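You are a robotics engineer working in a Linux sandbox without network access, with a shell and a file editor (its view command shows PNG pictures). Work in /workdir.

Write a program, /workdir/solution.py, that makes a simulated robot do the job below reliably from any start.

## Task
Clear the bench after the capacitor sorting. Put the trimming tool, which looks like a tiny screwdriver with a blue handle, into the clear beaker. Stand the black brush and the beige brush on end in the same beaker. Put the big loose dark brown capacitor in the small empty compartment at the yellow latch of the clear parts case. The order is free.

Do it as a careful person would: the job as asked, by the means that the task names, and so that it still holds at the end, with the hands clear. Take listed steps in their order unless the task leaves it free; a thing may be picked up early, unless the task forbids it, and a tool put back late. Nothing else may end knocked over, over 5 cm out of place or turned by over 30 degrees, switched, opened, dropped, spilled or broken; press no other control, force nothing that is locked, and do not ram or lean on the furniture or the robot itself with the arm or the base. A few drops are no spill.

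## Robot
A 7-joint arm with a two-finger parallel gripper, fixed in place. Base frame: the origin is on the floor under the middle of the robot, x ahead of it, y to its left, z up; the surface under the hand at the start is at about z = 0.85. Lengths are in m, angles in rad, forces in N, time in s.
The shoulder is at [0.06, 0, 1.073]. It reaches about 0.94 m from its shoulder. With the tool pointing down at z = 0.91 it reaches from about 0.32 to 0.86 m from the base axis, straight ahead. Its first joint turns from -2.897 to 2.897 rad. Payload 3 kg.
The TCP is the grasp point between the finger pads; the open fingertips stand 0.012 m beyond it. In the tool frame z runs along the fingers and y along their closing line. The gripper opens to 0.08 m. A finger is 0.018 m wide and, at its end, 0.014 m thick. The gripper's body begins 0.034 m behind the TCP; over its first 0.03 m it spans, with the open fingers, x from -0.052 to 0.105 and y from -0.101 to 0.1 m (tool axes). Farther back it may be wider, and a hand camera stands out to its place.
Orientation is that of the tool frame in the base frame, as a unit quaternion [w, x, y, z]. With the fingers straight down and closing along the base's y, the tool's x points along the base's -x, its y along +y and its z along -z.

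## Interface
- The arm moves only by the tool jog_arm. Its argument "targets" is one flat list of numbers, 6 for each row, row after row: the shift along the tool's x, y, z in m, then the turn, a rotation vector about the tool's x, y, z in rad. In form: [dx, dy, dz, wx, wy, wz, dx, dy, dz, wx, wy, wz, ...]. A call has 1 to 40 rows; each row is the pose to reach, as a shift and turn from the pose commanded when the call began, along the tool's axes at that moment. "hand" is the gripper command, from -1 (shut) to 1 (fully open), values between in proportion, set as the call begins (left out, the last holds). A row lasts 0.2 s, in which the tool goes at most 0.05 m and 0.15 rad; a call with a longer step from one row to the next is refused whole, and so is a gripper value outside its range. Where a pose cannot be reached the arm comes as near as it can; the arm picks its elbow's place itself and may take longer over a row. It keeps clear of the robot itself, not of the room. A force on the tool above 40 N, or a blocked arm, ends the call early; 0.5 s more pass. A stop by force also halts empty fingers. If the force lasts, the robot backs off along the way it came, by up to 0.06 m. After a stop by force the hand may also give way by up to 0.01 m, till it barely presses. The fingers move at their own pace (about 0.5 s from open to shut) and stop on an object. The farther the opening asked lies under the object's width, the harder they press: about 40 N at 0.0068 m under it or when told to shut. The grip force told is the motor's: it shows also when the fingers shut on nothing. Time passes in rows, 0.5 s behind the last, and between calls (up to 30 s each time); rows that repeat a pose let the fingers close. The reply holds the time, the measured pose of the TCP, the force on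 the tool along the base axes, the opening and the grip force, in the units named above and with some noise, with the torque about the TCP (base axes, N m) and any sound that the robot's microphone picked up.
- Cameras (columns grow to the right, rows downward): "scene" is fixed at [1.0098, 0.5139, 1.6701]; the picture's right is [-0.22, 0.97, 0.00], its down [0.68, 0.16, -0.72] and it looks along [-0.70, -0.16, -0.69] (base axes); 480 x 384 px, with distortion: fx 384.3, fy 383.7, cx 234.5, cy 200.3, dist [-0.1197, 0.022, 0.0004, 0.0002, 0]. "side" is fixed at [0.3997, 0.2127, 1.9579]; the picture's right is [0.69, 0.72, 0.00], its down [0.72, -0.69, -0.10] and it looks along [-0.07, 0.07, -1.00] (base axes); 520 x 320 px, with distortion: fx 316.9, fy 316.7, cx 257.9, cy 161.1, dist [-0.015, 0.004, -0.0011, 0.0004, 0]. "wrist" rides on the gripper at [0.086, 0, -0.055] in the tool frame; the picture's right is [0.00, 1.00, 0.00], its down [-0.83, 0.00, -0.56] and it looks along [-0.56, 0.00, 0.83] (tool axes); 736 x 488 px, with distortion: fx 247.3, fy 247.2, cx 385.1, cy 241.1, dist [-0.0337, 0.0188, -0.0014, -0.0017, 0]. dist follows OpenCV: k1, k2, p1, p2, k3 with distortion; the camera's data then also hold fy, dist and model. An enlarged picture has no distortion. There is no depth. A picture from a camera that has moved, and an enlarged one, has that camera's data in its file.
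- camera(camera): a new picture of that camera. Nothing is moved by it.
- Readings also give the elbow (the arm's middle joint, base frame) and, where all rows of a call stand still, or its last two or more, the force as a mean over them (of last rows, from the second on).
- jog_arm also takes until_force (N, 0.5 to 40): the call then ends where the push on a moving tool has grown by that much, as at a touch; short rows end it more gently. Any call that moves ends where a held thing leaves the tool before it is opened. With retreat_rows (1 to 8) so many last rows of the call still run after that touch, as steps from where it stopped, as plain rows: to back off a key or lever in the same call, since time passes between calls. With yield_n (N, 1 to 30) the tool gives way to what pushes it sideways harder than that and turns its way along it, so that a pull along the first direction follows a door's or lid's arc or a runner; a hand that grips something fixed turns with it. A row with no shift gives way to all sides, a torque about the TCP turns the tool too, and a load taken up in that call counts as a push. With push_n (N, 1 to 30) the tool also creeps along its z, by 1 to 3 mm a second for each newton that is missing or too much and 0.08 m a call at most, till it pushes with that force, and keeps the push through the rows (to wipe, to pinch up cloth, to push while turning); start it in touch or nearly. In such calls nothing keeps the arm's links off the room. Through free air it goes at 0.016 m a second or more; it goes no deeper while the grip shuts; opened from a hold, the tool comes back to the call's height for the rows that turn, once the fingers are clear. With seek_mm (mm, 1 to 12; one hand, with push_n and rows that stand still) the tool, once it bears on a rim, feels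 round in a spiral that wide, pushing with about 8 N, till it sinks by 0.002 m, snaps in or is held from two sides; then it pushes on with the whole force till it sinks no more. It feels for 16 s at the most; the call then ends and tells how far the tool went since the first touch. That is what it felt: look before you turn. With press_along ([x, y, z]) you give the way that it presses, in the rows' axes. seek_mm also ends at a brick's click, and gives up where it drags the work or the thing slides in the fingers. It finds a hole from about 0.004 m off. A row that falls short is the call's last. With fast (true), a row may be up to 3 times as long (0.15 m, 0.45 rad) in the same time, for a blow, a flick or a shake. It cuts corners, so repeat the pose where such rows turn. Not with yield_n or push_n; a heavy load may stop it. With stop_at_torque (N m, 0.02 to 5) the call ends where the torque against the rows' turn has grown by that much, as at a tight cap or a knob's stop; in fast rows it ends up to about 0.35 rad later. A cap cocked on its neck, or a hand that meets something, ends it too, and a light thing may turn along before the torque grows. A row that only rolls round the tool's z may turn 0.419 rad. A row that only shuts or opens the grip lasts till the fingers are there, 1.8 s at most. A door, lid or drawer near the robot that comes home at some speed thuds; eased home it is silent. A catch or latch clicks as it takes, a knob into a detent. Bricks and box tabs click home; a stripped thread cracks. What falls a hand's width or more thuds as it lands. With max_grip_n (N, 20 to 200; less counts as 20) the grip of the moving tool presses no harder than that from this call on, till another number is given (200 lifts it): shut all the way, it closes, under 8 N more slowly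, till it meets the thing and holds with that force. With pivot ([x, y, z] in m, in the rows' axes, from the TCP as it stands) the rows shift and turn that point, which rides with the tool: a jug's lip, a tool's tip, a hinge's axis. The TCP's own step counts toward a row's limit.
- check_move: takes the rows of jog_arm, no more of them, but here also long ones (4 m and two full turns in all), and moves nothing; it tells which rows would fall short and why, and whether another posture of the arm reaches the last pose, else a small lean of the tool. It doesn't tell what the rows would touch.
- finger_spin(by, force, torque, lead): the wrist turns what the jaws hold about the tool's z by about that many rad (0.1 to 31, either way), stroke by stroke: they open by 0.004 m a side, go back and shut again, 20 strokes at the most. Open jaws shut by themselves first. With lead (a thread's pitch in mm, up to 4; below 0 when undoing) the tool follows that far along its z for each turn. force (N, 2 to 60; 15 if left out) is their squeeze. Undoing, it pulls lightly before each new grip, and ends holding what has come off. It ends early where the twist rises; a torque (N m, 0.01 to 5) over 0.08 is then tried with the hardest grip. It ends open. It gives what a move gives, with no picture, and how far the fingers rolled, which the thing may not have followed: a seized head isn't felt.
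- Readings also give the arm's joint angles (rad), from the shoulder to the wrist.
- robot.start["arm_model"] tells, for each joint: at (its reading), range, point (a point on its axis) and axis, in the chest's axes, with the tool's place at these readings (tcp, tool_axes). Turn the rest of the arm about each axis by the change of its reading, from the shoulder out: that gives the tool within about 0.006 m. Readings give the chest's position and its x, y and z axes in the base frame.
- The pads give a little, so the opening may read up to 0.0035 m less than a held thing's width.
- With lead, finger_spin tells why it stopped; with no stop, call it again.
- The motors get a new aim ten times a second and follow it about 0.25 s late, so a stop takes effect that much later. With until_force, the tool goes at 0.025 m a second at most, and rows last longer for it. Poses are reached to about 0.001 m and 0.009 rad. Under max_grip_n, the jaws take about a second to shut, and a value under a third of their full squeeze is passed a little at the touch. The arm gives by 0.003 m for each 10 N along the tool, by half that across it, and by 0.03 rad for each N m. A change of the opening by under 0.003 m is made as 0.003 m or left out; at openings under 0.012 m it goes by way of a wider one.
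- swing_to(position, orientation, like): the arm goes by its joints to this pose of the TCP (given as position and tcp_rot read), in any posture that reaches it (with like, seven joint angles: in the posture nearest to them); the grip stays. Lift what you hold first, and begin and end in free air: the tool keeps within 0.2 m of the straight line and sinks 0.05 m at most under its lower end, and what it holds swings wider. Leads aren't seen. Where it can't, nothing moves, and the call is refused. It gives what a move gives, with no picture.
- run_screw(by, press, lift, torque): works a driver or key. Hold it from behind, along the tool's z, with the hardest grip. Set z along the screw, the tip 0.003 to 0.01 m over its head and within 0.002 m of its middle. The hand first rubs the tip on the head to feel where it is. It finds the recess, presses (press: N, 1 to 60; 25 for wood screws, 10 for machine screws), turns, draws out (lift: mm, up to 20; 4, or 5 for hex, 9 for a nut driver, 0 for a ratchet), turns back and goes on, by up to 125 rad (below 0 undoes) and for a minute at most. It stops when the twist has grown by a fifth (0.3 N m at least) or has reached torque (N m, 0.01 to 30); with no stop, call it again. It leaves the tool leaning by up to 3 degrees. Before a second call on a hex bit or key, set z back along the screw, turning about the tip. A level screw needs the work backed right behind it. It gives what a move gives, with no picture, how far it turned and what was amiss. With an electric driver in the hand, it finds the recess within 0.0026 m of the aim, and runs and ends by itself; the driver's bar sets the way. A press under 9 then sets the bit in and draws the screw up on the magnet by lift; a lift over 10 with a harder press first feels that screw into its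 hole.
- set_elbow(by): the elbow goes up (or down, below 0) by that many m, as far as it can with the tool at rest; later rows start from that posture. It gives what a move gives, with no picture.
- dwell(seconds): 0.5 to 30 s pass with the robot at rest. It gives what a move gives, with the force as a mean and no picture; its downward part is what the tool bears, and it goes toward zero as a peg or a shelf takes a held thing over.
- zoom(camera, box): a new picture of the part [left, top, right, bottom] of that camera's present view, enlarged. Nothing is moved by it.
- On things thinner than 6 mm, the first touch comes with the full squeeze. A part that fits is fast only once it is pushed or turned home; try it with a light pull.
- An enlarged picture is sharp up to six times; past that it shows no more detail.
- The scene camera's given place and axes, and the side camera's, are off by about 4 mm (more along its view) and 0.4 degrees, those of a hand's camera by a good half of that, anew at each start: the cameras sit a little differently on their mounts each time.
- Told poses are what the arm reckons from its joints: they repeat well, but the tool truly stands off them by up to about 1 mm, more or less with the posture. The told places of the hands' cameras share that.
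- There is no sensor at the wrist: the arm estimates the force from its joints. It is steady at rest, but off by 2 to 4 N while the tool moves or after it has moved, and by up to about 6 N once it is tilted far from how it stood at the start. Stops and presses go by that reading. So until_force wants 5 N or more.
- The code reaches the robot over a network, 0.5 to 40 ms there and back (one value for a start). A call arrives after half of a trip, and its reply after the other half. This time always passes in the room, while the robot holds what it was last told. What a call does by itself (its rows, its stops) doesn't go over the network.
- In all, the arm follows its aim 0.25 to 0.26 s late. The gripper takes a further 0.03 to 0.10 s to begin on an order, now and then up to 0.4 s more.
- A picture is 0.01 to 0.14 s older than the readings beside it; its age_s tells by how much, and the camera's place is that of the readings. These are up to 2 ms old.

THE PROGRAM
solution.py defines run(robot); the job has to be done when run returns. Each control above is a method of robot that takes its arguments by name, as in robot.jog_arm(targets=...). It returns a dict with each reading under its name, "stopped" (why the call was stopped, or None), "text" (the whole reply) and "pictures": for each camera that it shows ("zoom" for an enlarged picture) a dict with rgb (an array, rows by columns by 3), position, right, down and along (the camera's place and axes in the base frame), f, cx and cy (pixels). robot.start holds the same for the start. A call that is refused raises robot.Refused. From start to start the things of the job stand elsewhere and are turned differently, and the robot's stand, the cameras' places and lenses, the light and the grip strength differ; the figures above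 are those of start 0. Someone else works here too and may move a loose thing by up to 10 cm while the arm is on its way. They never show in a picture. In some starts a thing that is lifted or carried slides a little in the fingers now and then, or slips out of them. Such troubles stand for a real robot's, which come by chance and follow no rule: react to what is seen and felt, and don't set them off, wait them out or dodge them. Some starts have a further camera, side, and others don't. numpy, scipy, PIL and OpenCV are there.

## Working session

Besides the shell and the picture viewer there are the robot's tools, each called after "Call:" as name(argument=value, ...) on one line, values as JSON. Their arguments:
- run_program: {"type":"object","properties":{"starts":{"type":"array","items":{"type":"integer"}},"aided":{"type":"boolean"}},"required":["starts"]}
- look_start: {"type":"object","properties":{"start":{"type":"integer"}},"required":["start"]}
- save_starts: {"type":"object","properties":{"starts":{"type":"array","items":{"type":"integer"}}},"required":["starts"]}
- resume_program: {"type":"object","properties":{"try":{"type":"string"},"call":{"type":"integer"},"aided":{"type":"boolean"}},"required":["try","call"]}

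Start 0 reads:
time_s: 0.0
position: [0.1192, 0.4695, 1.2142]
tcp_rot: [0.0, 0.0, 1.0, 0.0]
force: [0.0, 0.0, 0.0]
wrist_torque: [0.0, 0.0, 0.0]
width: 0.0802
grasp_force: 0.1
joint angles: [1.297, -0.279, 0.129, 2.004, 0.037, 1.415, 1.414]
elbow: [0.048, -0.005, 1.3989]
chest position: [-0.0001, 0.0, 1.0731]
chest axes: [[1.0, 0.0, 0.0], [0.0, 1.0, 0.0], [0.0, 0.0, 1.0]]
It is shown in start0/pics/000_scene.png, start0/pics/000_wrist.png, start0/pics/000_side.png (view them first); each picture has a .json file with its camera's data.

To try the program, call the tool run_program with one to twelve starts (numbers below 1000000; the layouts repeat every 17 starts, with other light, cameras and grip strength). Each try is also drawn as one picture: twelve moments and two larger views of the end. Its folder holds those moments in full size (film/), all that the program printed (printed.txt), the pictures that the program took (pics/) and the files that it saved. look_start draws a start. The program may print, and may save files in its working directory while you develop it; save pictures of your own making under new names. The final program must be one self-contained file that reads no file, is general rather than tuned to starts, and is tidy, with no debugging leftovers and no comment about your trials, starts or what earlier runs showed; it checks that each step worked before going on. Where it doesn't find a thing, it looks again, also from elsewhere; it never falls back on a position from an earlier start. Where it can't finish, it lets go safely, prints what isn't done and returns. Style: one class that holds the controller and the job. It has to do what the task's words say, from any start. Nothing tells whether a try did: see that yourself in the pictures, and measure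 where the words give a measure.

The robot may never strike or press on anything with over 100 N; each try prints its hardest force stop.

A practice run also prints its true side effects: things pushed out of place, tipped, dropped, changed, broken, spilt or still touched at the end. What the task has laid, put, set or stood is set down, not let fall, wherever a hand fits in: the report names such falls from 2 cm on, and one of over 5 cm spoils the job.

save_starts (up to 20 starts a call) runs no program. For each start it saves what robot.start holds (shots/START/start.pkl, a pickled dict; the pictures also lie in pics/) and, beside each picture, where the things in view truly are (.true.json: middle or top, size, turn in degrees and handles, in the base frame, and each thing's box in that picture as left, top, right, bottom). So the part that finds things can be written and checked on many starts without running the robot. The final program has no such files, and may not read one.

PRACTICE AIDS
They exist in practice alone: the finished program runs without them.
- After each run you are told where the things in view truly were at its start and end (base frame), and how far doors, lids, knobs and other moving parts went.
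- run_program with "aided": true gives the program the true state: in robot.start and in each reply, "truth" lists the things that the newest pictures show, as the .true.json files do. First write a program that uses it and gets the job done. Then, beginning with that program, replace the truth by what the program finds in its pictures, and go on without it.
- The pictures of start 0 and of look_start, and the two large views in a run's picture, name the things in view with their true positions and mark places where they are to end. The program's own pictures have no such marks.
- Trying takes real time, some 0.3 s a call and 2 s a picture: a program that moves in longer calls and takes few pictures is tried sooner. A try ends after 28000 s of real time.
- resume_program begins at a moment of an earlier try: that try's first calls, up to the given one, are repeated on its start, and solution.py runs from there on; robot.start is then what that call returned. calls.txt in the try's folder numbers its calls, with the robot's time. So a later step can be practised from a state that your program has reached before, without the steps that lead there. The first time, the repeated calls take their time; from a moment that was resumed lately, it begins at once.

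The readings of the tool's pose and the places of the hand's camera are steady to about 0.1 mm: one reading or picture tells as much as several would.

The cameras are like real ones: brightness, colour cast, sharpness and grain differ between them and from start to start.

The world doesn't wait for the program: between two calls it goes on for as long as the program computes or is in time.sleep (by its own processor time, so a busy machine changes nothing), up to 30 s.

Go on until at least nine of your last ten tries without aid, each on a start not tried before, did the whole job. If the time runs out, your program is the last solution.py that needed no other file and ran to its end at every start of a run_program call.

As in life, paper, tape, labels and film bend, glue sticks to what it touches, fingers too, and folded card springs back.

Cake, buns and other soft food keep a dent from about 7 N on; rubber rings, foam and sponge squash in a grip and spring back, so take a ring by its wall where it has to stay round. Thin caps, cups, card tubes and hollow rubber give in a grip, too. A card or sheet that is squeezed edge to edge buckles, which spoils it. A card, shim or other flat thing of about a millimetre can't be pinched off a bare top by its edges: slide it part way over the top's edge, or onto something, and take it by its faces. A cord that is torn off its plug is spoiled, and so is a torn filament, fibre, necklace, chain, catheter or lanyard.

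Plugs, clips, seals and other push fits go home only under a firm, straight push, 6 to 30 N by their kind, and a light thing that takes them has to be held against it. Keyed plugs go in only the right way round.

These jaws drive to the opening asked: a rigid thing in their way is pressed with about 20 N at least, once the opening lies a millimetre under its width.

```bash
cd /workdir; ls -laR . | head -50; cat start0/pics/*.json; nproc; free -g; python3 -c "import cv2, scipy, numpy, PIL; print(cv2.__version__, scipy.__version__, numpy.__version__, PIL.__version__)"; pip list 2>/dev/null
```

```text
.:
total 16
drwxr-xr-x  4 agent agent 4096 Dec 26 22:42 .
drwxr-xr-x 22 root  root  4096 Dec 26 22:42 ..
drwxr-xr-x  2 agent agent 4096 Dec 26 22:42 pics
drwxr-xr-x  3 agent agent 4096 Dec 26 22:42 start0

./pics:
total 8
drwxr-xr-x 2 agent agent 4096 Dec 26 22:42 .
drwxr-xr-x 4 agent agent 4096 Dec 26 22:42 ..

./start0:
total 12
drwxr-xr-x 3 agent agent 4096 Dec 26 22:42 .
drwxr-xr-x 4 agent agent 4096 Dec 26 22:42 ..
drwxr-xr-x 2 agent agent 4096 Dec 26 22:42 pics

./start0/pics:
total 1060
drwxr-xr-x 2 agent agent   4096 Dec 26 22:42 .
drwxr-xr-x 3 agent agent   4096 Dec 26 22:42 ..
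-rw-r--r-- 1 agent agent    275 Jan  1  1970 000_scene.json
-rw-r--r-- 1 agent agent 310853 Jan  1  1970 000_scene.png
-rw-r--r-- 1 agent agent    274 Jan  1  1970 000_side.json
-rw-r--r-- 1 agent agent 241254 Jan  1  1970 000_side.png
-rw-r--r-- 1 agent agent    273 Jan  1  1970 000_wrist.json
-rw-r--r-- 1 agent agent 508699 Jan  1  1970 000_wrist.png
{"position": [1.0098, 0.5139, 1.6701], "right": [-0.2248, 0.9744, 0.0], "down": [0.6757, 0.1558, -0.7205], "along": [-0.7021, -0.1619, -0.6934], "f": 384.3, "cx": 234.5, "cy": 200.3, "fy": 383.7, "dist": [-0.1197, 0.022, 0.0004, 0.0002, 0], "model": "radial", "age_s": 0.076}{"position": [0.3997, 0.2127, 1.9579], "right": [0.6917, 0.7222, 0.0], "down": [0.7188, -0.6885, -0.0964], "along": [-0.0696, 0.0667, -0.9953], "f": 316.9, "cx": 257.9, "cy": 161.1, "fy": 316.7, "dist": [-0.015, 0.004, -0.0011, 0.0004, 0], "model": "radial", "age_s": 0.081}{"position": [0.0335, 0.4694, 1.2698], "right": [-0.0005, 1.0, 0.0005], "down": [0.827, 0.0001, 0.5622], "along": [0.5622, 0.0007, -0.827], "f": 247.3, "cx": 385.1, "cy": 241.1, "fy": 247.2, "dist": [-0.0337, 0.0188, -0.0014, -0.0017, 0], "model": "radial", "age_s": 0.055}2
               total        used        free      shared  buff/cache   available
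Mem:               3           0           3           0           0           3
Swap:              0           0           0
4.12.0 1.16.1 2.3.5 12.3.0
```

View /workdir/start0/pics/000_scene.png

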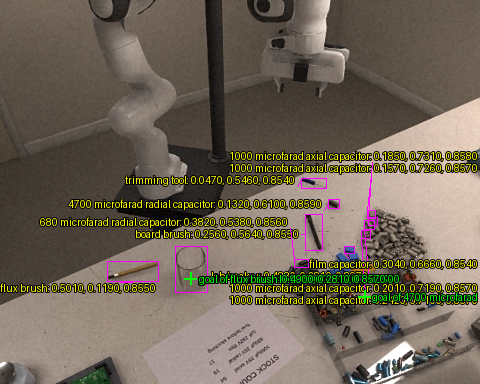

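View /workdir/start0/pics/000_wrist.png

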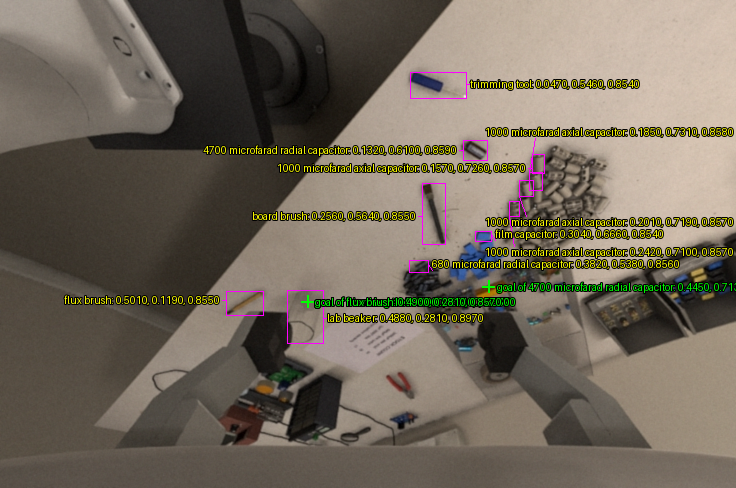

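View /workdir/start0/pics/000_side.png

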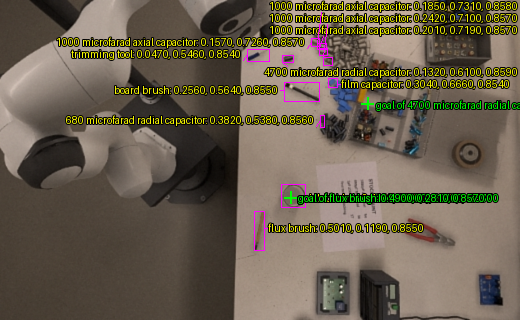

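Call:
save_starts(starts=[0,1,2,3,4,5,6,7,8,9,10,11,12,13,14,15,16])

```text
shots/0: start.pkl, pics/000_scene.true.json, pics/000_wrist.true.json, pics/000_side.true.json
shots/1: start.pkl, pics/000_scene.true.json, pics/000_wrist.true.json, pics/000_side.true.json
shots/2: start.pkl, pics/000_scene.true.json, pics/000_wrist.true.json, pics/000_side.true.json
shots/3: start.pkl, pics/000_scene.true.json, pics/000_wrist.true.json, pics/000_side.true.json
shots/4: start.pkl, pics/000_scene.true.json, pics/000_wrist.true.json, pics/000_side.true.json
shots/5: start.pkl, pics/000_scene.true.json, pics/000_wrist.true.json, pics/000_side.true.json
shots/6: start.pkl, pics/000_scene.true.json, pics/000_wrist.true.json, pics/000_side.true.json
shots/7: start.pkl, pics/000_scene.true.json, pics/000_wrist.true.json, pics/000_side.true.json
shots/8: start.pkl, pics/000_scene.true.json, pics/000_wrist.true.json, pics/000_side.true.json
shots/9: start.pkl, pics/000_scene.true.json, pics/000_wrist.true.json, pics/000_side.true.json
shots/10: start.pkl, pics/000_scene.true.json, pics/000_wrist.true.json, pics/000_side.true.json
shots/11: start.pkl, pics/000_scene.true.json, pics/000_wrist.true.json, pics/000_side.true.json
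shots/12: start.pkl, pics/000_scene.true.json, pics/000_wrist.true.json, pics/000_side.true.json
shots/13: start.pkl, pics/000_scene.true.json, pics/000_wrist.true.json, pics/000_side.true.json
shots/14: start.pkl, pics/000_scene.true.json, pics/000_wrist.true.json, pics/000_side.true.json
shots/15: start.pkl, pics/000_scene.true.json, pics/000_wrist.true.json, pics/000_side.true.json
shots/16: start.pkl, pics/000_scene.true.json, pics/000_wrist.true.json, pics/000_side.true.json
```

```bash
cd /workdir; ls -R shots/0 shots/1; cat shots/0/pics/000_wrist.true.json; python3 -c "
import pickle
s=pickle.load(open('shots/0/start.pkl','rb'))
for k,v in s.items():
    if k=='pictures':
        for c,p in v.items():
            print(c,{a:(b.shape if a=='rgb' else b) for a,b in p.items()})
    else: print(k,repr(v))
"
```

```text
shots/0:
pics
start.pkl

shots/0/pics:
000_scene.json
000_scene.png
000_scene.true.json
000_side.json
000_side.png
000_side.true.json
000_wrist.json
000_wrist.png
000_wrist.true.json

shots/1:
pics
start.pkl

shots/1/pics:
000_scene.json
000_scene.png
000_scene.true.json
000_side.json
000_side.png
000_side.true.json
000_wrist.json
000_wrist.png
000_wrist.true.json
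{"time_s": 0.0, "things": [{"name": "trimming tool", "centre": [0.047, 0.546, 0.854], "size": [0.082, 0.013, 0.009], "yaw": 73.0, "tilt": 0, "foot_top_z": [0.85, 0.859], "box": [410, 72, 466, 98]}, {"name": "lab beaker", "centre": [0.488, 0.281, 0.897], "size": [0.075, 0.071, 0.095], "yaw": -23.0, "tilt": 0, "foot_top_z": [0.85, 0.945], "box": [287, 290, 323, 343]}, {"name": "board brush", "centre": [0.256, 0.564, 0.855], "size": [0.132, 0.014, 0.01], "yaw": -160.0, "tilt": 0, "foot_top_z": [0.85, 0.86], "box": [422, 183, 445, 244]}, {"name": "flux brush", "centre": [0.501, 0.119, 0.855], "size": [0.132, 0.01, 0.01], "yaw": -55.0, "tilt": 0, "foot_top_z": [0.85, 0.86], "box": [226, 291, 263, 315]}, {"name": "4700 microfarad radial capacitor", "centre": [0.132, 0.61, 0.859], "size": [0.04, 0.018, 0.018], "yaw": -118.0, "tilt": 0, "foot_top_z": [0.85, 0.868], "box": [463, 140, 487, 160]}, {"name": "empty latch compartment", "top": [0.445, 0.713, 0.852], "size": [0.059, 0.068], "yaw": -60.0}, {"name": "1000 microfarad axial capacitor", "centre": [0.157, 0.726, 0.857], "size": [0.03, 0.016, 0.015], "yaw": 18.0, "tilt": 180, "foot_top_z": [0.85, 0.865], "box": [532, 154, 544, 173]}, {"name": "1000 microfarad axial capacitor", "centre": [0.201, 0.719, 0.857], "size": [0.027, 0.015, 0.017], "yaw": 31.0, "tilt": 120, "foot_top_z": [0.846, 0.867], "box": [519, 180, 533, 196]}, {"name": "1000 microfarad axial capacitor", "centre": [0.242, 0.71, 0.857], "size": [0.031, 0.017, 0.015], "yaw": 19.0, "tilt": 30, "foot_top_z": [0.846, 0.867], "box": [509, 201, 519, 216]}, {"name": "680 microfarad radial capacitor", "centre": [0.382, 0.538, 0.856], "size": [0.046, 0.012, 0.012], "yaw": -50.0, "tilt": 30, "foot_top_z": [0.848, 0.864], "box": [409, 260, 428, 272]}, {"name": "1000 microfarad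 axial capacitor", "centre": [0.185, 0.731, 0.858], "size": [0.027, 0.015, 0.017], "yaw": 31.0, "tilt": 180, "foot_top_z": [0.85, 0.867], "box": [529, 172, 542, 190]}, {"name": "film capacitor", "centre": [0.304, 0.666, 0.854], "size": [0.026, 0.022, 0.008], "yaw": -91.0, "tilt": 0, "foot_top_z": [0.85, 0.857], "box": [475, 231, 491, 241]}]}stopped None
text 'time_s: 0.0\nposition: [0.1192, 0.4695, 1.2142]\ntcp_rot: [0.0, 0.0, 1.0, 0.0]\nforce: [0.0, 0.0, 0.0]\nwrist_torque: [0.0, 0.0, 0.0]\nwidth: 0.0802\ngrasp_force: 0.1\njoint angles: [1.297, -0.279, 0.129, 2.004, 0.037, 1.415, 1.414]\nelbow: [0.048, -0.005, 1.3989]\nchest position: [-0.0001, 0.0, 1.0731]\nchest axes: [[1.0, 0.0, 0.0], [0.0, 1.0, 0.0], [0.0, 0.0, 1.0]]'
time_s 0.0
position [0.1192, 0.4695, 1.2142]
tcp_rot [0.0, 0.0, 1.0, 0.0]
force [0.0, 0.0, 0.0]
wrist_torque [0.0, 0.0, 0.0]
width 0.0802
grasp_force 0.1
joint angles [1.297, -0.279, 0.129, 2.004, 0.037, 1.415, 1.414]
elbow [0.048, -0.005, 1.3989]
chest position [-0.0001, 0.0, 1.0731]
chest axes [[1.0, 0.0, 0.0], [0.0, 1.0, 0.0], [0.0, 0.0, 1.0]]
scene {'position': array([1.0098, 0.5139, 1.6701]), 'right': array([-0.2248,  0.9744,  0.    ]), 'down': array([ 0.6757,  0.1558, -0.7205]), 'along': array([-0.7021, -0.1619, -0.6934]), 'f': 384.3, 'cx': 234.5, 'cy': 200.3, 'fy': 383.7, 'dist': array([-0.1197,  0.022 ,  0.0004,  0.0002,  0.    ]), 'model': 'radial', 'age_s': 0.076, 'rgb': (384, 480, 3)}
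wrist {'position': array([0.0335, 0.4694, 1.2698]), 'right': array([-5.e-04,  1.e+00,  5.e-04]), 'down': array([8.270e-01, 1.000e-04, 5.622e-01]), 'along': array([ 5.622e-01,  7.000e-04, -8.270e-01]), 'f': 247.3, 'cx': 385.1, 'cy': 241.1, 'fy': 247.2, 'dist': array([-0.0337,  0.0188, -0.0014, -0.0017,  0.    ]), 'model': 'radial', 'age_s': 0.055, 'rgb': (488, 736, 3)}
side {'position': array([0.3997, 0.2127, 1.9579]), 'right': array([0.6917, 0.7222, 0.    ]), 'down': array([ 0.7188, -0.6885, -0.0964]), 'along': array([-0.0696,  0.0667, -0.9953]), 'f': 316.9, 'cx': 257.9, 'cy': 161.1, 'fy': 316.7, 'dist': array([-0.015 ,  0.004 , -0.0011,  0.0004,  0.    ]), 'model': 'radial', 'age_s': 0.081, 'rgb': (320, 520, 3)}
arm_model {'at': [1.29626, -0.27908, 0.12881, 2.00346, 0.03613, 1.41564, 1.41424], 'range': [[-2.86234, 2.86234], [-1.72788, 1.72788], [-2.86234, 2.86234], [0.10472, 3.03687], [-2.86234, 2.86234], [-0.57596, 3.12414], [-3.64774, 2.07694]], 'point': [[0.06, 0.0, 0.0], [0.06, 0.0, 0.0], [0.0364, -0.0838, 0.3038], [0.0475, -0.0052, 0.3263], [0.1056, 0.3826, 0.3482], [0.1056, 0.3826, 0.3482], [0.1193, 0.4695, 0.2412]], 'axis': [[0.0, 0.0, 1.0], [-0.9625, 0.2711, 0.0], [-0.0747, -0.2652, 0.9613], [-0.9881, 0.15, -0.0354], [0.1537, 0.9759, -0.155], [-0.9878, 0.1556, 0.0003], [-0.0004, -0.0004, -1.0]], 'slides': [False, False, False, False, False, False, False], 'tcp': [0.1192, 0.4694, 0.1412], 'tool_axes': [[-1.0, -0.0003, 0.0004], [-0.0003, 1.0, -0.0004], [-0.0004, -0.0004, -1.0]]}
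```

```bash
cd /workdir; cat > /tmp/a.py <<'E'
import pickle, json, numpy as np, cv2
for i in range(17):
    s=pickle.load(open(f'shots/{i}/start.pkl','rb'))
    print(i, s['position'], s['tcp_rot'], s['joint angles'], list(s['pictures']), [ (c,p['rgb'].shape, p['f'], list(p['position'])) for c,p in s['pictures'].items()])
    T={}
    for c in s['pictures']:
        for t in json.load(open(f'shots/{i}/pics/000_{c}.true.json'))['things']:
            if 'axial' in t['name'] or 'film' in t['name'] or '680' in t['name']: continue
            T.setdefault(t['name'],[t,[]])[1].append(c)
    for n,(t,c) in sorted(T.items()):
        print('    ',n[:20].ljust(20),t.get('centre',t.get('top')),t['size'],t['yaw'],t.get('tilt'),c)
E
python3 /tmp/a.py | sed 's/np.float64//g'
```

```text
0 [0.1192, 0.4695, 1.2142] [0.0, 0.0, 1.0, 0.0] [1.297, -0.279, 0.129, 2.004, 0.037, 1.415, 1.414] ['scene', 'wrist', 'side'] [('scene', (384, 480, 3), 384.3, [(1.0098), (0.5139), (1.6701)]), ('wrist', (488, 736, 3), 247.3, [(0.0335), (0.4694), (1.2698)]), ('side', (320, 520, 3), 316.9, [(0.3997), (0.2127), (1.9579)])]
     4700 microfarad radi [0.132, 0.61, 0.859] [0.04, 0.018, 0.018] -118.0 0 ['scene', 'wrist', 'side']
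     board brush          [0.256, 0.564, 0.855] [0.132, 0.014, 0.01] -160.0 0 ['scene', 'wrist', 'side']
     empty latch compartm [0.445, 0.713, 0.852] [0.059, 0.068] -60.0 None ['scene', 'wrist', 'side']
     flux brush           [0.501, 0.119, 0.855] [0.132, 0.01, 0.01] -55.0 0 ['scene', 'wrist', 'side']
     lab beaker           [0.488, 0.281, 0.897] [0.075, 0.071, 0.095] -23.0 0 ['scene', 'wrist', 'side']
     trimming tool        [0.047, 0.546, 0.854] [0.082, 0.013, 0.009] 73.0 0 ['scene', 'wrist', 'side']
1 [-0.0233, 0.4609, 1.1955] [-0.001, -0.001, 1.0, 0.001] [0.761, -0.463, 0.81, 2.056, 0.333, 1.422, 1.464] ['scene', 'wrist', 'side'] [('scene', (384, 480, 3), 446.1, [(0.5036), (-0.1605), (1.7187)]), ('wrist', (488, 736, 3), 247.3, [(-0.1087), (0.4604), (1.2513)]), ('side', (320, 520, 3), 318.4, [(0.2116), (0.408), (1.953)])]
     4700 microfarad radi [0.145, 0.611, 0.859] [0.04, 0.018, 0.018] 139.0 0 ['scene', 'wrist', 'side']
     board brush          [0.326, 0.425, 0.855] [0.132, 0.014, 0.01] -131.0 0 ['scene', 'wrist', 'side']
     empty latch compartm [0.445, 0.713, 0.852] [0.059, 0.068] -60.0 None ['scene', 'wrist', 'side']
     flux brush           [0.271, 0.302, 0.855] [0.132, 0.01, 0.01] -83.0 0 ['scene', 'wrist', 'side']
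     lab beaker           [0.417, 0.214, 0.897] [0.075, 0.071, 0.095] -130.0 0 ['scene', 'wrist', 'side']
     trimming tool        [0.15, 0.445, 0.854] [0.082, 0.013, 0.009] -22.0 0 ['scene', 'wrist', 'side']
2 [-0.1322, 0.4859, 1.1841] [0.0, 0.0, 1.0, 0.0] [1.374, -0.15, 0.534, 1.923, 0.079, 1.347, 1.887] ['scene', 'wrist', 'side'] [('scene', (384, 480, 3), 474.5, [(1.086), (0.5436), (1.941)]), ('wrist', (488, 736, 3), 247.3, [(-0.2181), (0.4856), (1.2397)]), ('side', (320, 520, 3), 409.4, [(0.1886), (0.3173), (1.9112)])]
     4700 microfarad radi [0.097, 0.597, 0.859] [0.04, 0.018, 0.018] 132.0 0 ['scene', 'wrist', 'side']
     board brush          [0.166, 0.578, 0.855] [0.132, 0.014, 0.01] -137.0 0 ['scene', 'wrist', 'side']
     empty latch compartm [0.409, 0.678, 0.852] [0.059, 0.068] -60.0 None ['scene', 'wrist', 'side']
     flux brush           [0.419, 0.271, 0.855] [0.132, 0.01, 0.01] 13.0 0 ['scene', 'wrist', 'side']
     lab beaker           [0.292, 0.31, 0.897] [0.075, 0.071, 0.095] 109.0 0 ['scene', 'wrist', 'side']
     trimming tool        [0.224, 0.518, 0.854] [0.082, 0.013, 0.009] -82.0 0 ['scene', 'wrist', 'side']
3 [-0.0134, 0.3791, 1.1773] [0.002, 0.0, 1.0, 0.0] [1.182, -0.625, 0.454, 2.327, 0.26, 1.395, 1.513] ['scene', 'wrist', 'side'] [('scene', (384, 480, 3), 438.6, [(0.5245), (-0.0812), (1.711)]), ('wrist', (488, 736, 3), 247.3, [(-0.0989), (0.3791), (1.2328)]), ('side', (320, 520, 3), 374.8, [(0.4639), (0.5055), (1.935)])]
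     4700 microfarad radi [0.073, 0.664, 0.859] [0.04, 0.018, 0.018] -64.0 0 ['scene', 'wrist', 'side']
     board brush          [0.097, 0.442, 0.855] [0.132, 0.014, 0.01] -180.0 0 ['scene', 'wrist', 'side']
     empty latch compartm [0.374, 0.713, 0.852] [0.059, 0.068] -60.0 None ['scene', 'wrist', 'side']
     flux brush           [0.32, 0.352, 0.855] [0.132, 0.01, 0.01] -25.0 0 ['scene', 'wrist', 'side']
     lab beaker           [0.24, 0.274, 0.897] [0.075, 0.071, 0.095] 118.0 0 ['scene', 'wrist', 'side']
     trimming tool        [-0.03, 0.576, 0.854] [0.082, 0.013, 0.009] 166.0 0 ['scene', 'wrist', 'side']
4 [0.398, 0.1011, 1.256] [0.0, 0.0, 1.0, 0.0] [0.143, -0.632, 0.101, 2.189, 0.059, 1.581, 0.225] ['scene', 'wrist', 'side'] [('scene', (384, 480, 3), 382.8, [(-0.1523), (0.6684), (1.7886)]), ('wrist', (488, 736, 3), 247.3, [(0.312), (0.1012), (1.3116)]), ('side', (320, 520, 3), 379.6, [(0.3154), (0.1803), (1.9272)])]
     4700 microfarad radi [0.07, 0.551, 0.859] [0.04, 0.018, 0.018] 102.0 0 ['scene', 'wrist', 'side']
     board brush          [0.231, 0.4, 0.855] [0.132, 0.014, 0.01] -147.0 0 ['scene', 'wrist', 'side']
     empty latch compartm [0.445, 0.713, 0.852] [0.059, 0.068] -60.0 None ['scene', 'wrist', 'side']
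     flux brush           [0.489, 0.302, 0.855] [0.132, 0.01, 0.01] 113.0 0 ['scene', 'wrist', 'side']
     lab beaker           [0.418, 0.221, 0.897] [0.075, 0.071, 0.095] -115.0 0 ['scene', 'wrist', 'side']
     trimming tool        [0.162, 0.525, 0.854] [0.082, 0.013, 0.009] 20.0 0 ['scene', 'wrist', 'side']
5 [0.2629, 0.4078, 1.1962] [0.002, 0.001, 1.0, 0.0] [1.077, -0.333, 0.03, 2.103, 0.007, 1.37, 1.103] ['scene', 'wrist', 'side'] [('scene', (384, 480, 3), 417.9, [(-0.2177), (0.8488), (1.612)]), ('wrist', (488, 736, 3), 247.3, [(0.1766), (0.4078), (1.2516)]), ('side', (320, 520, 3), 425.0, [(0.2483), (0.6078), (2.267)])]
     4700 microfarad radi [0.135, 0.624, 0.859] [0.04, 0.018, 0.018] 78.0 0 ['scene', 'wrist', 'side']
     board brush          [0.232, 0.43, 0.855] [0.132, 0.014, 0.01] -148.0 0 ['scene', 'wrist', 'side']
     empty latch compartm [0.445, 0.713, 0.852] [0.059, 0.068] -60.0 None ['scene', 'wrist', 'side']
     flux brush           [0.487, 0.29, 0.855] [0.132, 0.01, 0.01] 24.0 0 ['scene', 'wrist', 'side']
     lab beaker           [0.335, 0.27, 0.897] [0.075, 0.071, 0.095] -152.0 0 ['scene', 'wrist', 'side']
     trimming tool        [0.15, 0.525, 0.854] [0.082, 0.013, 0.009] 150.0 0 ['scene', 'wrist', 'side']
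6 [0.3943, 0.2113, 1.1709] [0.0, 0.0, 1.0, 0.0] [0.487, -0.52, 0.063, 2.328, 0.031, 1.333, 0.534] ['scene', 'wrist', 'side'] [('scene', (384, 480, 3), 380.9, [(-0.0604), (0.7705), (1.7423)]), ('wrist', (488, 736, 3), 247.3, [(0.3083), (0.2113), (1.2265)]), ('side', (320, 520, 3), 348.0, [(0.5852), (0.4423), (1.8905)])]
     4700 microfarad radi [0.178, 0.601, 0.859] [0.04, 0.018, 0.018] -160.0 0 ['scene', 'wrist', 'side']
     board brush          [0.095, 0.456, 0.855] [0.132, 0.014, 0.01] -50.0 0 ['scene', 'wrist', 'side']
     empty latch compartm [0.48, 0.677, 0.852] [0.059, 0.068] -60.0 None ['scene', 'wrist', 'side']
     flux brush           [0.46, 0.188, 0.855] [0.132, 0.01, 0.01] 61.0 0 ['scene', 'wrist', 'side']
     lab beaker           [0.375, 0.234, 0.897] [0.075, 0.071, 0.095] -128.0 0 ['scene', 'wrist', 'side']
     trimming tool        [0.276, 0.415, 0.854] [0.082, 0.013, 0.009] -160.0 0 ['scene', 'wrist', 'side']
7 [0.4016, 0.0122, 1.2028] [0.001, -0.001, 1.0, 0.001] [0.003, -0.689, 0.023, 2.368, 0.017, 1.459, 0.017] ['scene', 'wrist', 'side'] [('scene', (384, 480, 3), 357.9, [(0.6241), (0.7061), (1.6075)]), ('wrist', (488, 736, 3), 247.3, [(0.3161), (0.0122), (1.2581)]), ('side', (320, 520, 3), 333.0, [(0.8149), (0.0374), (1.8622)])]
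     4700 microfarad radi [0.394, 0.364, 0.859] [0.04, 0.018, 0.018] 141.0 0 ['scene', 'wrist', 'side']
     board brush          [0.36, 0.257, 0.855] [0.132, 0.014, 0.01] 45.0 0 ['scene', 'wrist', 'side']
     empty latch compartm [0.768, 0.189, 0.852] [0.059, 0.068] -105.0 None ['scene', 'wrist', 'side']
     flux brush           [0.504, -0.046, 0.855] [0.132, 0.01, 0.01] -174.0 0 ['scene', 'wrist', 'side']
     lab beaker           [0.511, -0.226, 0.897] [0.075, 0.071, 0.095] -81.0 0 ['scene', 'wrist', 'side']
     trimming tool        [0.462, 0.329, 0.854] [0.082, 0.013, 0.009] 83.0 0 ['scene', 'wrist', 'side']
8 [0.4456, 0.2371, 1.1885] [0.0, 0.0, 1.0, 0.0] [0.497, -0.342, 0.047, 2.131, 0.016, 1.353, 0.538] ['scene', 'wrist', 'side'] [('scene', (384, 480, 3), 402.0, [(-0.4457), (0.3232), (1.5098)]), ('wrist', (488, 736, 3), 247.3, [(0.3599), (0.2368), (1.2444)]), ('side', (320, 520, 3), 220.6, [(0.3128), (0.4917), (1.9334)])]
     4700 microfarad radi [0.075, 0.592, 0.859] [0.04, 0.018, 0.018] -119.0 0 ['scene', 'wrist', 'side']
     board brush          [0.234, 0.41, 0.855] [0.132, 0.014, 0.01] 7.0 0 ['scene', 'wrist', 'side']
     empty latch compartm [0.445, 0.713, 0.852] [0.059, 0.068] -60.0 None ['scene', 'wrist', 'side']
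     flux brush           [0.419, 0.208, 0.855] [0.132, 0.01, 0.01] -95.0 0 ['scene', 'wrist', 'side']
     lab beaker           [0.43, 0.387, 0.897] [0.075, 0.071, 0.095] 130.0 0 ['scene', 'wrist', 'side']Traceback (most recent call last):
  File "/tmp/a.py", line 11, in <module>
    print('    ',n[:20].ljust(20),t.get('centre',t.get('top')),t['size'],t['yaw'],t.get('tilt'),c)
                                                               ~^^^^^^^^
KeyError: 'size'
```

```bash
cd /workdir; cat > /tmp/a.py <<'E'
import pickle, json, numpy as np, cv2
for i in range(8,17):
    s=pickle.load(open(f'shots/{i}/start.pkl','rb'))
    print(i, s['position'], s['tcp_rot'], s['joint angles'], list(s['pictures']), [ (c,p['rgb'].shape, p['f'], list(p['position'])) for c,p in s['pictures'].items()])
    T={}
    for c in s['pictures']:
        for t in json.load(open(f'shots/{i}/pics/000_{c}.true.json'))['things']:
            if 'axial' in t['name'] or 'film' in t['name'] or '680' in t['name']: continue
            T.setdefault(t['name'],[t,[]])[1].append(c)
    for n,(t,c) in sorted(T.items()):
        print('    ',n[:20].ljust(20),t.get('centre',t.get('top')),t.get('size'),t.get('yaw'),t.get('tilt'),c, t if 'size' not in t else '')
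E
python3 /tmp/a.py | sed 's/np.float64//g'
python3 - <<'E'
import pickle, numpy as np, cv2
for cam in ['scene','side','wrist']:
    ims=[pickle.load(open(f'/workdir/shots/{i}/start.pkl','rb'))['pictures'][cam]['rgb'] for i in range(17)]
    for k,(a,b) in enumerate([(0,9),(9,17)]):
        L=[im.copy() for im in ims[a:b]]
        for j,im in enumerate(L): cv2.putText(im,str(a+j),(5,25),0,1,(255,255,0),2)
        while len(L)<9: L.append(np.zeros_like(L[0]))
        g=np.vstack([np.hstack(L[r*3:r*3+3]) for r in range(3)])
        cv2.imwrite(f'/tmp/{cam}{k}.png',g[:,:,::-1])
E
```

```text
8 [0.4456, 0.2371, 1.1885] [0.0, 0.0, 1.0, 0.0] [0.497, -0.342, 0.047, 2.131, 0.016, 1.353, 0.538] ['scene', 'wrist', 'side'] [('scene', (384, 480, 3), 402.0, [(-0.4457), (0.3232), (1.5098)]), ('wrist', (488, 736, 3), 247.3, [(0.3599), (0.2368), (1.2444)]), ('side', (320, 520, 3), 220.6, [(0.3128), (0.4917), (1.9334)])]
     4700 microfarad radi [0.075, 0.592, 0.859] [0.04, 0.018, 0.018] -119.0 0 ['scene', 'wrist', 'side'] 
     board brush          [0.234, 0.41, 0.855] [0.132, 0.014, 0.01] 7.0 0 ['scene', 'wrist', 'side'] 
     empty latch compartm [0.445, 0.713, 0.852] [0.059, 0.068] -60.0 None ['scene', 'wrist', 'side'] 
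     flux brush           [0.419, 0.208, 0.855] [0.132, 0.01, 0.01] -95.0 0 ['scene', 'wrist', 'side'] 
     lab beaker           [0.43, 0.387, 0.897] [0.075, 0.071, 0.095] 130.0 0 ['scene', 'wrist', 'side'] 
     stock sheet          [0.657, 0.402, 0.85] None None None ['scene', 'wrist', 'side'] {'name': 'stock sheet', 'centre': [0.657, 0.402, 0.85], 'corners': [[0.839, 0.389, 0.851], [0.61, 0.578, 0.85], [0.476, 0.416, 0.851], [0.705, 0.227, 0.85]], 'top_z': 0.851, 'own_corners': [[0.476, 0.416, 0.851], [0.705, 0.227, 0.85], [0.839, 0.389, 0.851], [0.61, 0.578, 0.85]], 'lies_open': 1.0, 'box': [157, 153, 267, 209]}
     trimming tool        [0.064, 0.502, 0.854] [0.082, 0.013, 0.009] 131.0 0 ['scene', 'wrist', 'side'] 
9 [0.3945, -0.1353, 1.2156] [-0.002, 0.0, 1.0, 0.0] [-0.274, -0.623, -0.08, 2.288, -0.047, 1.478, -0.335] ['scene', 'wrist', 'side'] [('scene', (384, 480, 3), 350.7, [(0.9444), (0.57), (1.662)]), ('wrist', (488, 736, 3), 247.3, [(0.309), (-0.1356), (1.2714)]), ('side', (320, 520, 3), 307.1, [(0.2755), (0.1227), (1.91)])]
     4700 microfarad radi [0.397, 0.411, 0.859] [0.04, 0.018, 0.018] -64.0 0 ['scene', 'wrist', 'side'] 
     board brush          [0.47, 0.135, 0.855] [0.132, 0.014, 0.01] 92.0 0 ['scene', 'wrist', 'side'] 
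     empty latch compartm [0.819, 0.239, 0.852] [0.059, 0.068] -105.0 None ['scene', 'wrist', 'side'] 
     flux brush           [0.583, -0.147, 0.855] [0.132, 0.01, 0.01] -92.0 0 ['scene', 'wrist', 'side'] 
     lab beaker           [0.461, -0.042, 0.897] [0.075, 0.071, 0.095] 30.0 0 ['scene', 'wrist', 'side'] 
     trimming tool        [0.38, 0.147, 0.854] [0.082, 0.013, 0.009] -107.0 0 ['scene', 'wrist', 'side'] 
10 [0.4361, 0.2079, 1.1934] [0.0, 0.0, 1.0, 0.0] [0.482, -0.412, 0.019, 2.182, 0.007, 1.372, 0.497] ['scene', 'wrist', 'side'] [('scene', (384, 480, 3), 353.5, [(-0.2935), (0.8181), (1.549)]), ('wrist', (488, 736, 3), 247.3, [(0.3504), (0.208), (1.2488)]), ('side', (320, 520, 3), 368.9, [(0.4723), (0.7872), (2.2411)])]
     4700 microfarad radi [0.071, 0.559, 0.859] [0.04, 0.018, 0.018] -43.0 0 ['scene', 'wrist', 'side'] 
     board brush          [0.255, 0.398, 0.855] [0.132, 0.014, 0.01] 90.0 0 ['scene', 'wrist', 'side'] 
     empty latch compartm [0.445, 0.713, 0.852] [0.059, 0.068] -60.0 None ['scene', 'wrist', 'side'] 
     flux brush           [0.614, 0.195, 0.855] [0.132, 0.01, 0.01] 174.0 0 ['scene', 'wrist', 'side'] 
     lab beaker           [0.383, 0.184, 0.897] [0.075, 0.071, 0.095] 114.0 0 ['scene', 'wrist', 'side'] 
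     trimming tool        [0.1, 0.673, 0.854] [0.082, 0.013, 0.009] -158.0 0 ['scene', 'wrist', 'side'] 
11 [-0.0447, 0.4606, 1.2002] [0.0, 0.0, 1.0, 0.0] [1.299, -0.314, 0.428, 2.044, 0.131, 1.386, 1.682] ['scene', 'wrist', 'side'] [('scene', (384, 480, 3), 474.5, [(-0.4048), (0.884), (1.9453)]), ('wrist', (488, 736, 3), 247.3, [(-0.1302), (0.4607), (1.256)]), ('side', (320, 520, 3), 269.1, [(0.0961), (0.2737), (1.9169)])]
     4700 microfarad radi [0.11, 0.619, 0.859] [0.04, 0.018, 0.018] -102.0 0 ['scene', 'wrist', 'side'] 
     board brush          [0.256, 0.447, 0.855] [0.132, 0.014, 0.01] -89.0 0 ['scene', 'wrist', 'side'] 
     empty latch compartm [0.409, 0.678, 0.852] [0.059, 0.068] -60.0 None ['scene', 'wrist', 'side'] 
     flux brush           [0.448, 0.17, 0.855] [0.132, 0.01, 0.01] 41.0 0 ['scene', 'wrist', 'side'] 
     lab beaker           [0.346, 0.305, 0.897] [0.075, 0.071, 0.095] -96.0 0 ['scene', 'wrist', 'side'] 
     trimming tool        [0.043, 0.505, 0.854] [0.082, 0.013, 0.009] 172.0 0 ['scene', 'wrist', 'side'] 
12 [0.4496, 0.0602, 1.1871] [0.0, 0.0, 1.0, 0.0] [0.075, -0.525, 0.063, 2.29, 0.031, 1.375, 0.122] ['scene', 'wrist', 'side'] [('scene', (384, 480, 3), 386.4, [(-0.0237), (0.7047), (1.783)]), ('wrist', (488, 736, 3), 247.3, [(0.3636), (0.0603), (1.2427)]), ('side', (320, 520, 3), 326.8, [(0.4921), (0.0819), (1.8954)])]
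     4700 microfarad radi [0.174, 0.57, 0.859] [0.04, 0.018, 0.018] -50.0 0 ['scene', 'wrist', 'side'] 
     board brush          [0.097, 0.484, 0.855] [0.132, 0.014, 0.01] -160.0 0 ['scene', 'wrist', 'side'] 
     empty latch compartm [0.48, 0.677, 0.852] [0.059, 0.068] -60.0 None ['scene', 'wrist', 'side'] 
     flux brush           [0.491, 0.124, 0.855] [0.132, 0.01, 0.01] 178.0 0 ['scene', 'wrist', 'side'] 
     lab beaker           [0.428, 0.294, 0.897] [0.075, 0.071, 0.095] 155.0 0 ['scene', 'wrist', 'side'] 
     trimming tool        [0.317, 0.45, 0.854] [0.082, 0.013, 0.009] -171.0 0 ['scene', 'wrist', 'side'] 
13 [-0.0309, 0.4276, 1.217] [-0.001, 0.0, 1.0, 0.0] [1.269, -0.429, 0.412, 2.096, 0.171, 1.445, 1.625] ['scene', 'wrist', 'side'] [('scene', (384, 480, 3), 368.0, [(0.9744), (0.4427), (1.6392)]), ('wrist', (488, 736, 3), 247.3, [(-0.1164), (0.4277), (1.2729)]), ('side', (320, 520, 3), 275.4, [(0.4475), (0.0224), (1.8621)])]
     4700 microfarad radi [0.105, 0.627, 0.859] [0.04, 0.018, 0.018] 57.0 0 ['scene', 'wrist', 'side'] 
     board brush          [0.149, 0.548, 0.855] [0.132, 0.014, 0.01] -138.0 0 ['scene', 'wrist', 'side'] 
     empty latch compartm [0.409, 0.678, 0.852] [0.059, 0.068] -60.0 None ['scene', 'wrist', 'side'] 
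     flux brush           [0.572, 0.176, 0.855] [0.132, 0.01, 0.01] 175.0 0 ['scene', 'wrist', 'side'] 
     lab beaker           [0.244, 0.302, 0.897] [0.075, 0.071, 0.095] 103.0 0 ['scene', 'wrist', 'side'] 
     trimming tool        [0.053, 0.538, 0.854] [0.082, 0.013, 0.009] -161.0 0 ['scene', 'wrist', 'side'] 
14 [-0.089, 0.433, 1.2498] [0.0, -0.001, 1.0, 0.0] [1.372, -0.349, 0.433, 1.943, 0.145, 1.52, 1.773] ['scene', 'wrist', 'side'] [('scene', (384, 480, 3), 474.5, [(1.3444), (0.0547), (1.7222)]), ('wrist', (488, 736, 3), 247.3, [(-0.1745), (0.433), (1.3055)]), ('side', (320, 520, 3), 288.9, [(0.2585), (0.7552), (1.8975)])]
     4700 microfarad radi [0.045, 0.556, 0.859] [0.04, 0.018, 0.018] 101.0 0 ['scene', 'wrist', 'side'] 
     board brush          [0.258, 0.458, 0.855] [0.132, 0.014, 0.01] 171.0 0 ['scene', 'wrist', 'side'] 
     empty latch compartm [0.445, 0.713, 0.852] [0.059, 0.068] -60.0 None ['scene', 'wrist', 'side'] 
     flux brush           [0.514, 0.198, 0.855] [0.132, 0.01, 0.01] -12.0 0 ['scene', 'wrist', 'side'] 
     lab beaker           [0.345, 0.248, 0.897] [0.075, 0.071, 0.095] 127.0 0 ['scene', 'wrist', 'side'] 
     trimming tool        [0.142, 0.528, 0.854] [0.082, 0.013, 0.009] 1.0 0 ['scene', 'wrist', 'side'] 
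15 [0.5103, 0.1398, 1.2487] [-0.001, 0.0, 1.0, 0.0] [0.241, -0.271, 0.052, 1.909, 0.014, 1.504, 0.29] ['scene', 'wrist', 'side'] [('scene', (384, 480, 3), 340.7, [(0.7621), (0.7605), (1.7773)]), ('wrist', (488, 736, 3), 247.3, [(0.4247), (0.14), (1.3043)]), ('side', (320, 520, 3), 253.4, [(0.1289), (0.4123), (1.9371)])]
     4700 microfarad radi [0.218, 0.626, 0.859] [0.04, 0.018, 0.018] 97.0 0 ['scene', 'wrist', 'side'] 
     board brush          [0.122, 0.461, 0.855] [0.132, 0.014, 0.01] -144.0 0 ['scene', 'wrist', 'side'] 
     empty latch compartm [0.48, 0.677, 0.852] [0.059, 0.068] -60.0 None ['scene', 'wrist', 'side'] 
     flux brush           [0.579, 0.091, 0.855] [0.132, 0.01, 0.01] -130.0 0 ['scene', 'wrist', 'side'] 
     lab beaker           [0.483, 0.101, 0.897] [0.075, 0.071, 0.095] 96.0 0 ['scene', 'wrist', 'side'] 
     trimming tool        [0.288, 0.463, 0.854] [0.082, 0.013, 0.009] 65.0 0 ['scene', 'wrist', 'side'] 
16 [0.0714, 0.5054, 1.1638] [0.0, 0.002, 1.0, 0.001] [1.059, -0.199, 0.45, 2.032, 0.091, 1.29, 1.48] ['scene', 'wrist', 'side'] [('scene', (384, 480, 3), 373.5, [(0.9158), (0.5003), (1.67)]), ('wrist', (488, 736, 3), 247.3, [(-0.0141), (0.5055), (1.2195)]), ('side', (320, 520, 3), 296.6, [(0.2278), (0.0658), (1.8919)])]
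     4700 microfarad radi [0.09, 0.589, 0.859] [0.04, 0.018, 0.018] -82.0 0 ['scene', 'wrist', 'side'] 
     board brush          [0.171, 0.443, 0.855] [0.132, 0.014, 0.01] -168.0 0 ['scene', 'wrist', 'side'] 
     empty latch compartm [0.409, 0.678, 0.852] [0.059, 0.068] -60.0 None ['scene', 'wrist', 'side'] 
     flux brush           [0.216, 0.306, 0.855] [0.132, 0.01, 0.01] 159.0 0 ['scene', 'wrist', 'side'] 
     lab beaker           [0.522, 0.198, 0.897] [0.075, 0.071, 0.095] 62.0 0 ['scene', 'wrist', 'side'] 
     trimming tool        [-0.012, 0.501, 0.854] [0.082, 0.013, 0.009] 157.0 0 ['scene', 'wrist', 'side'] 
```

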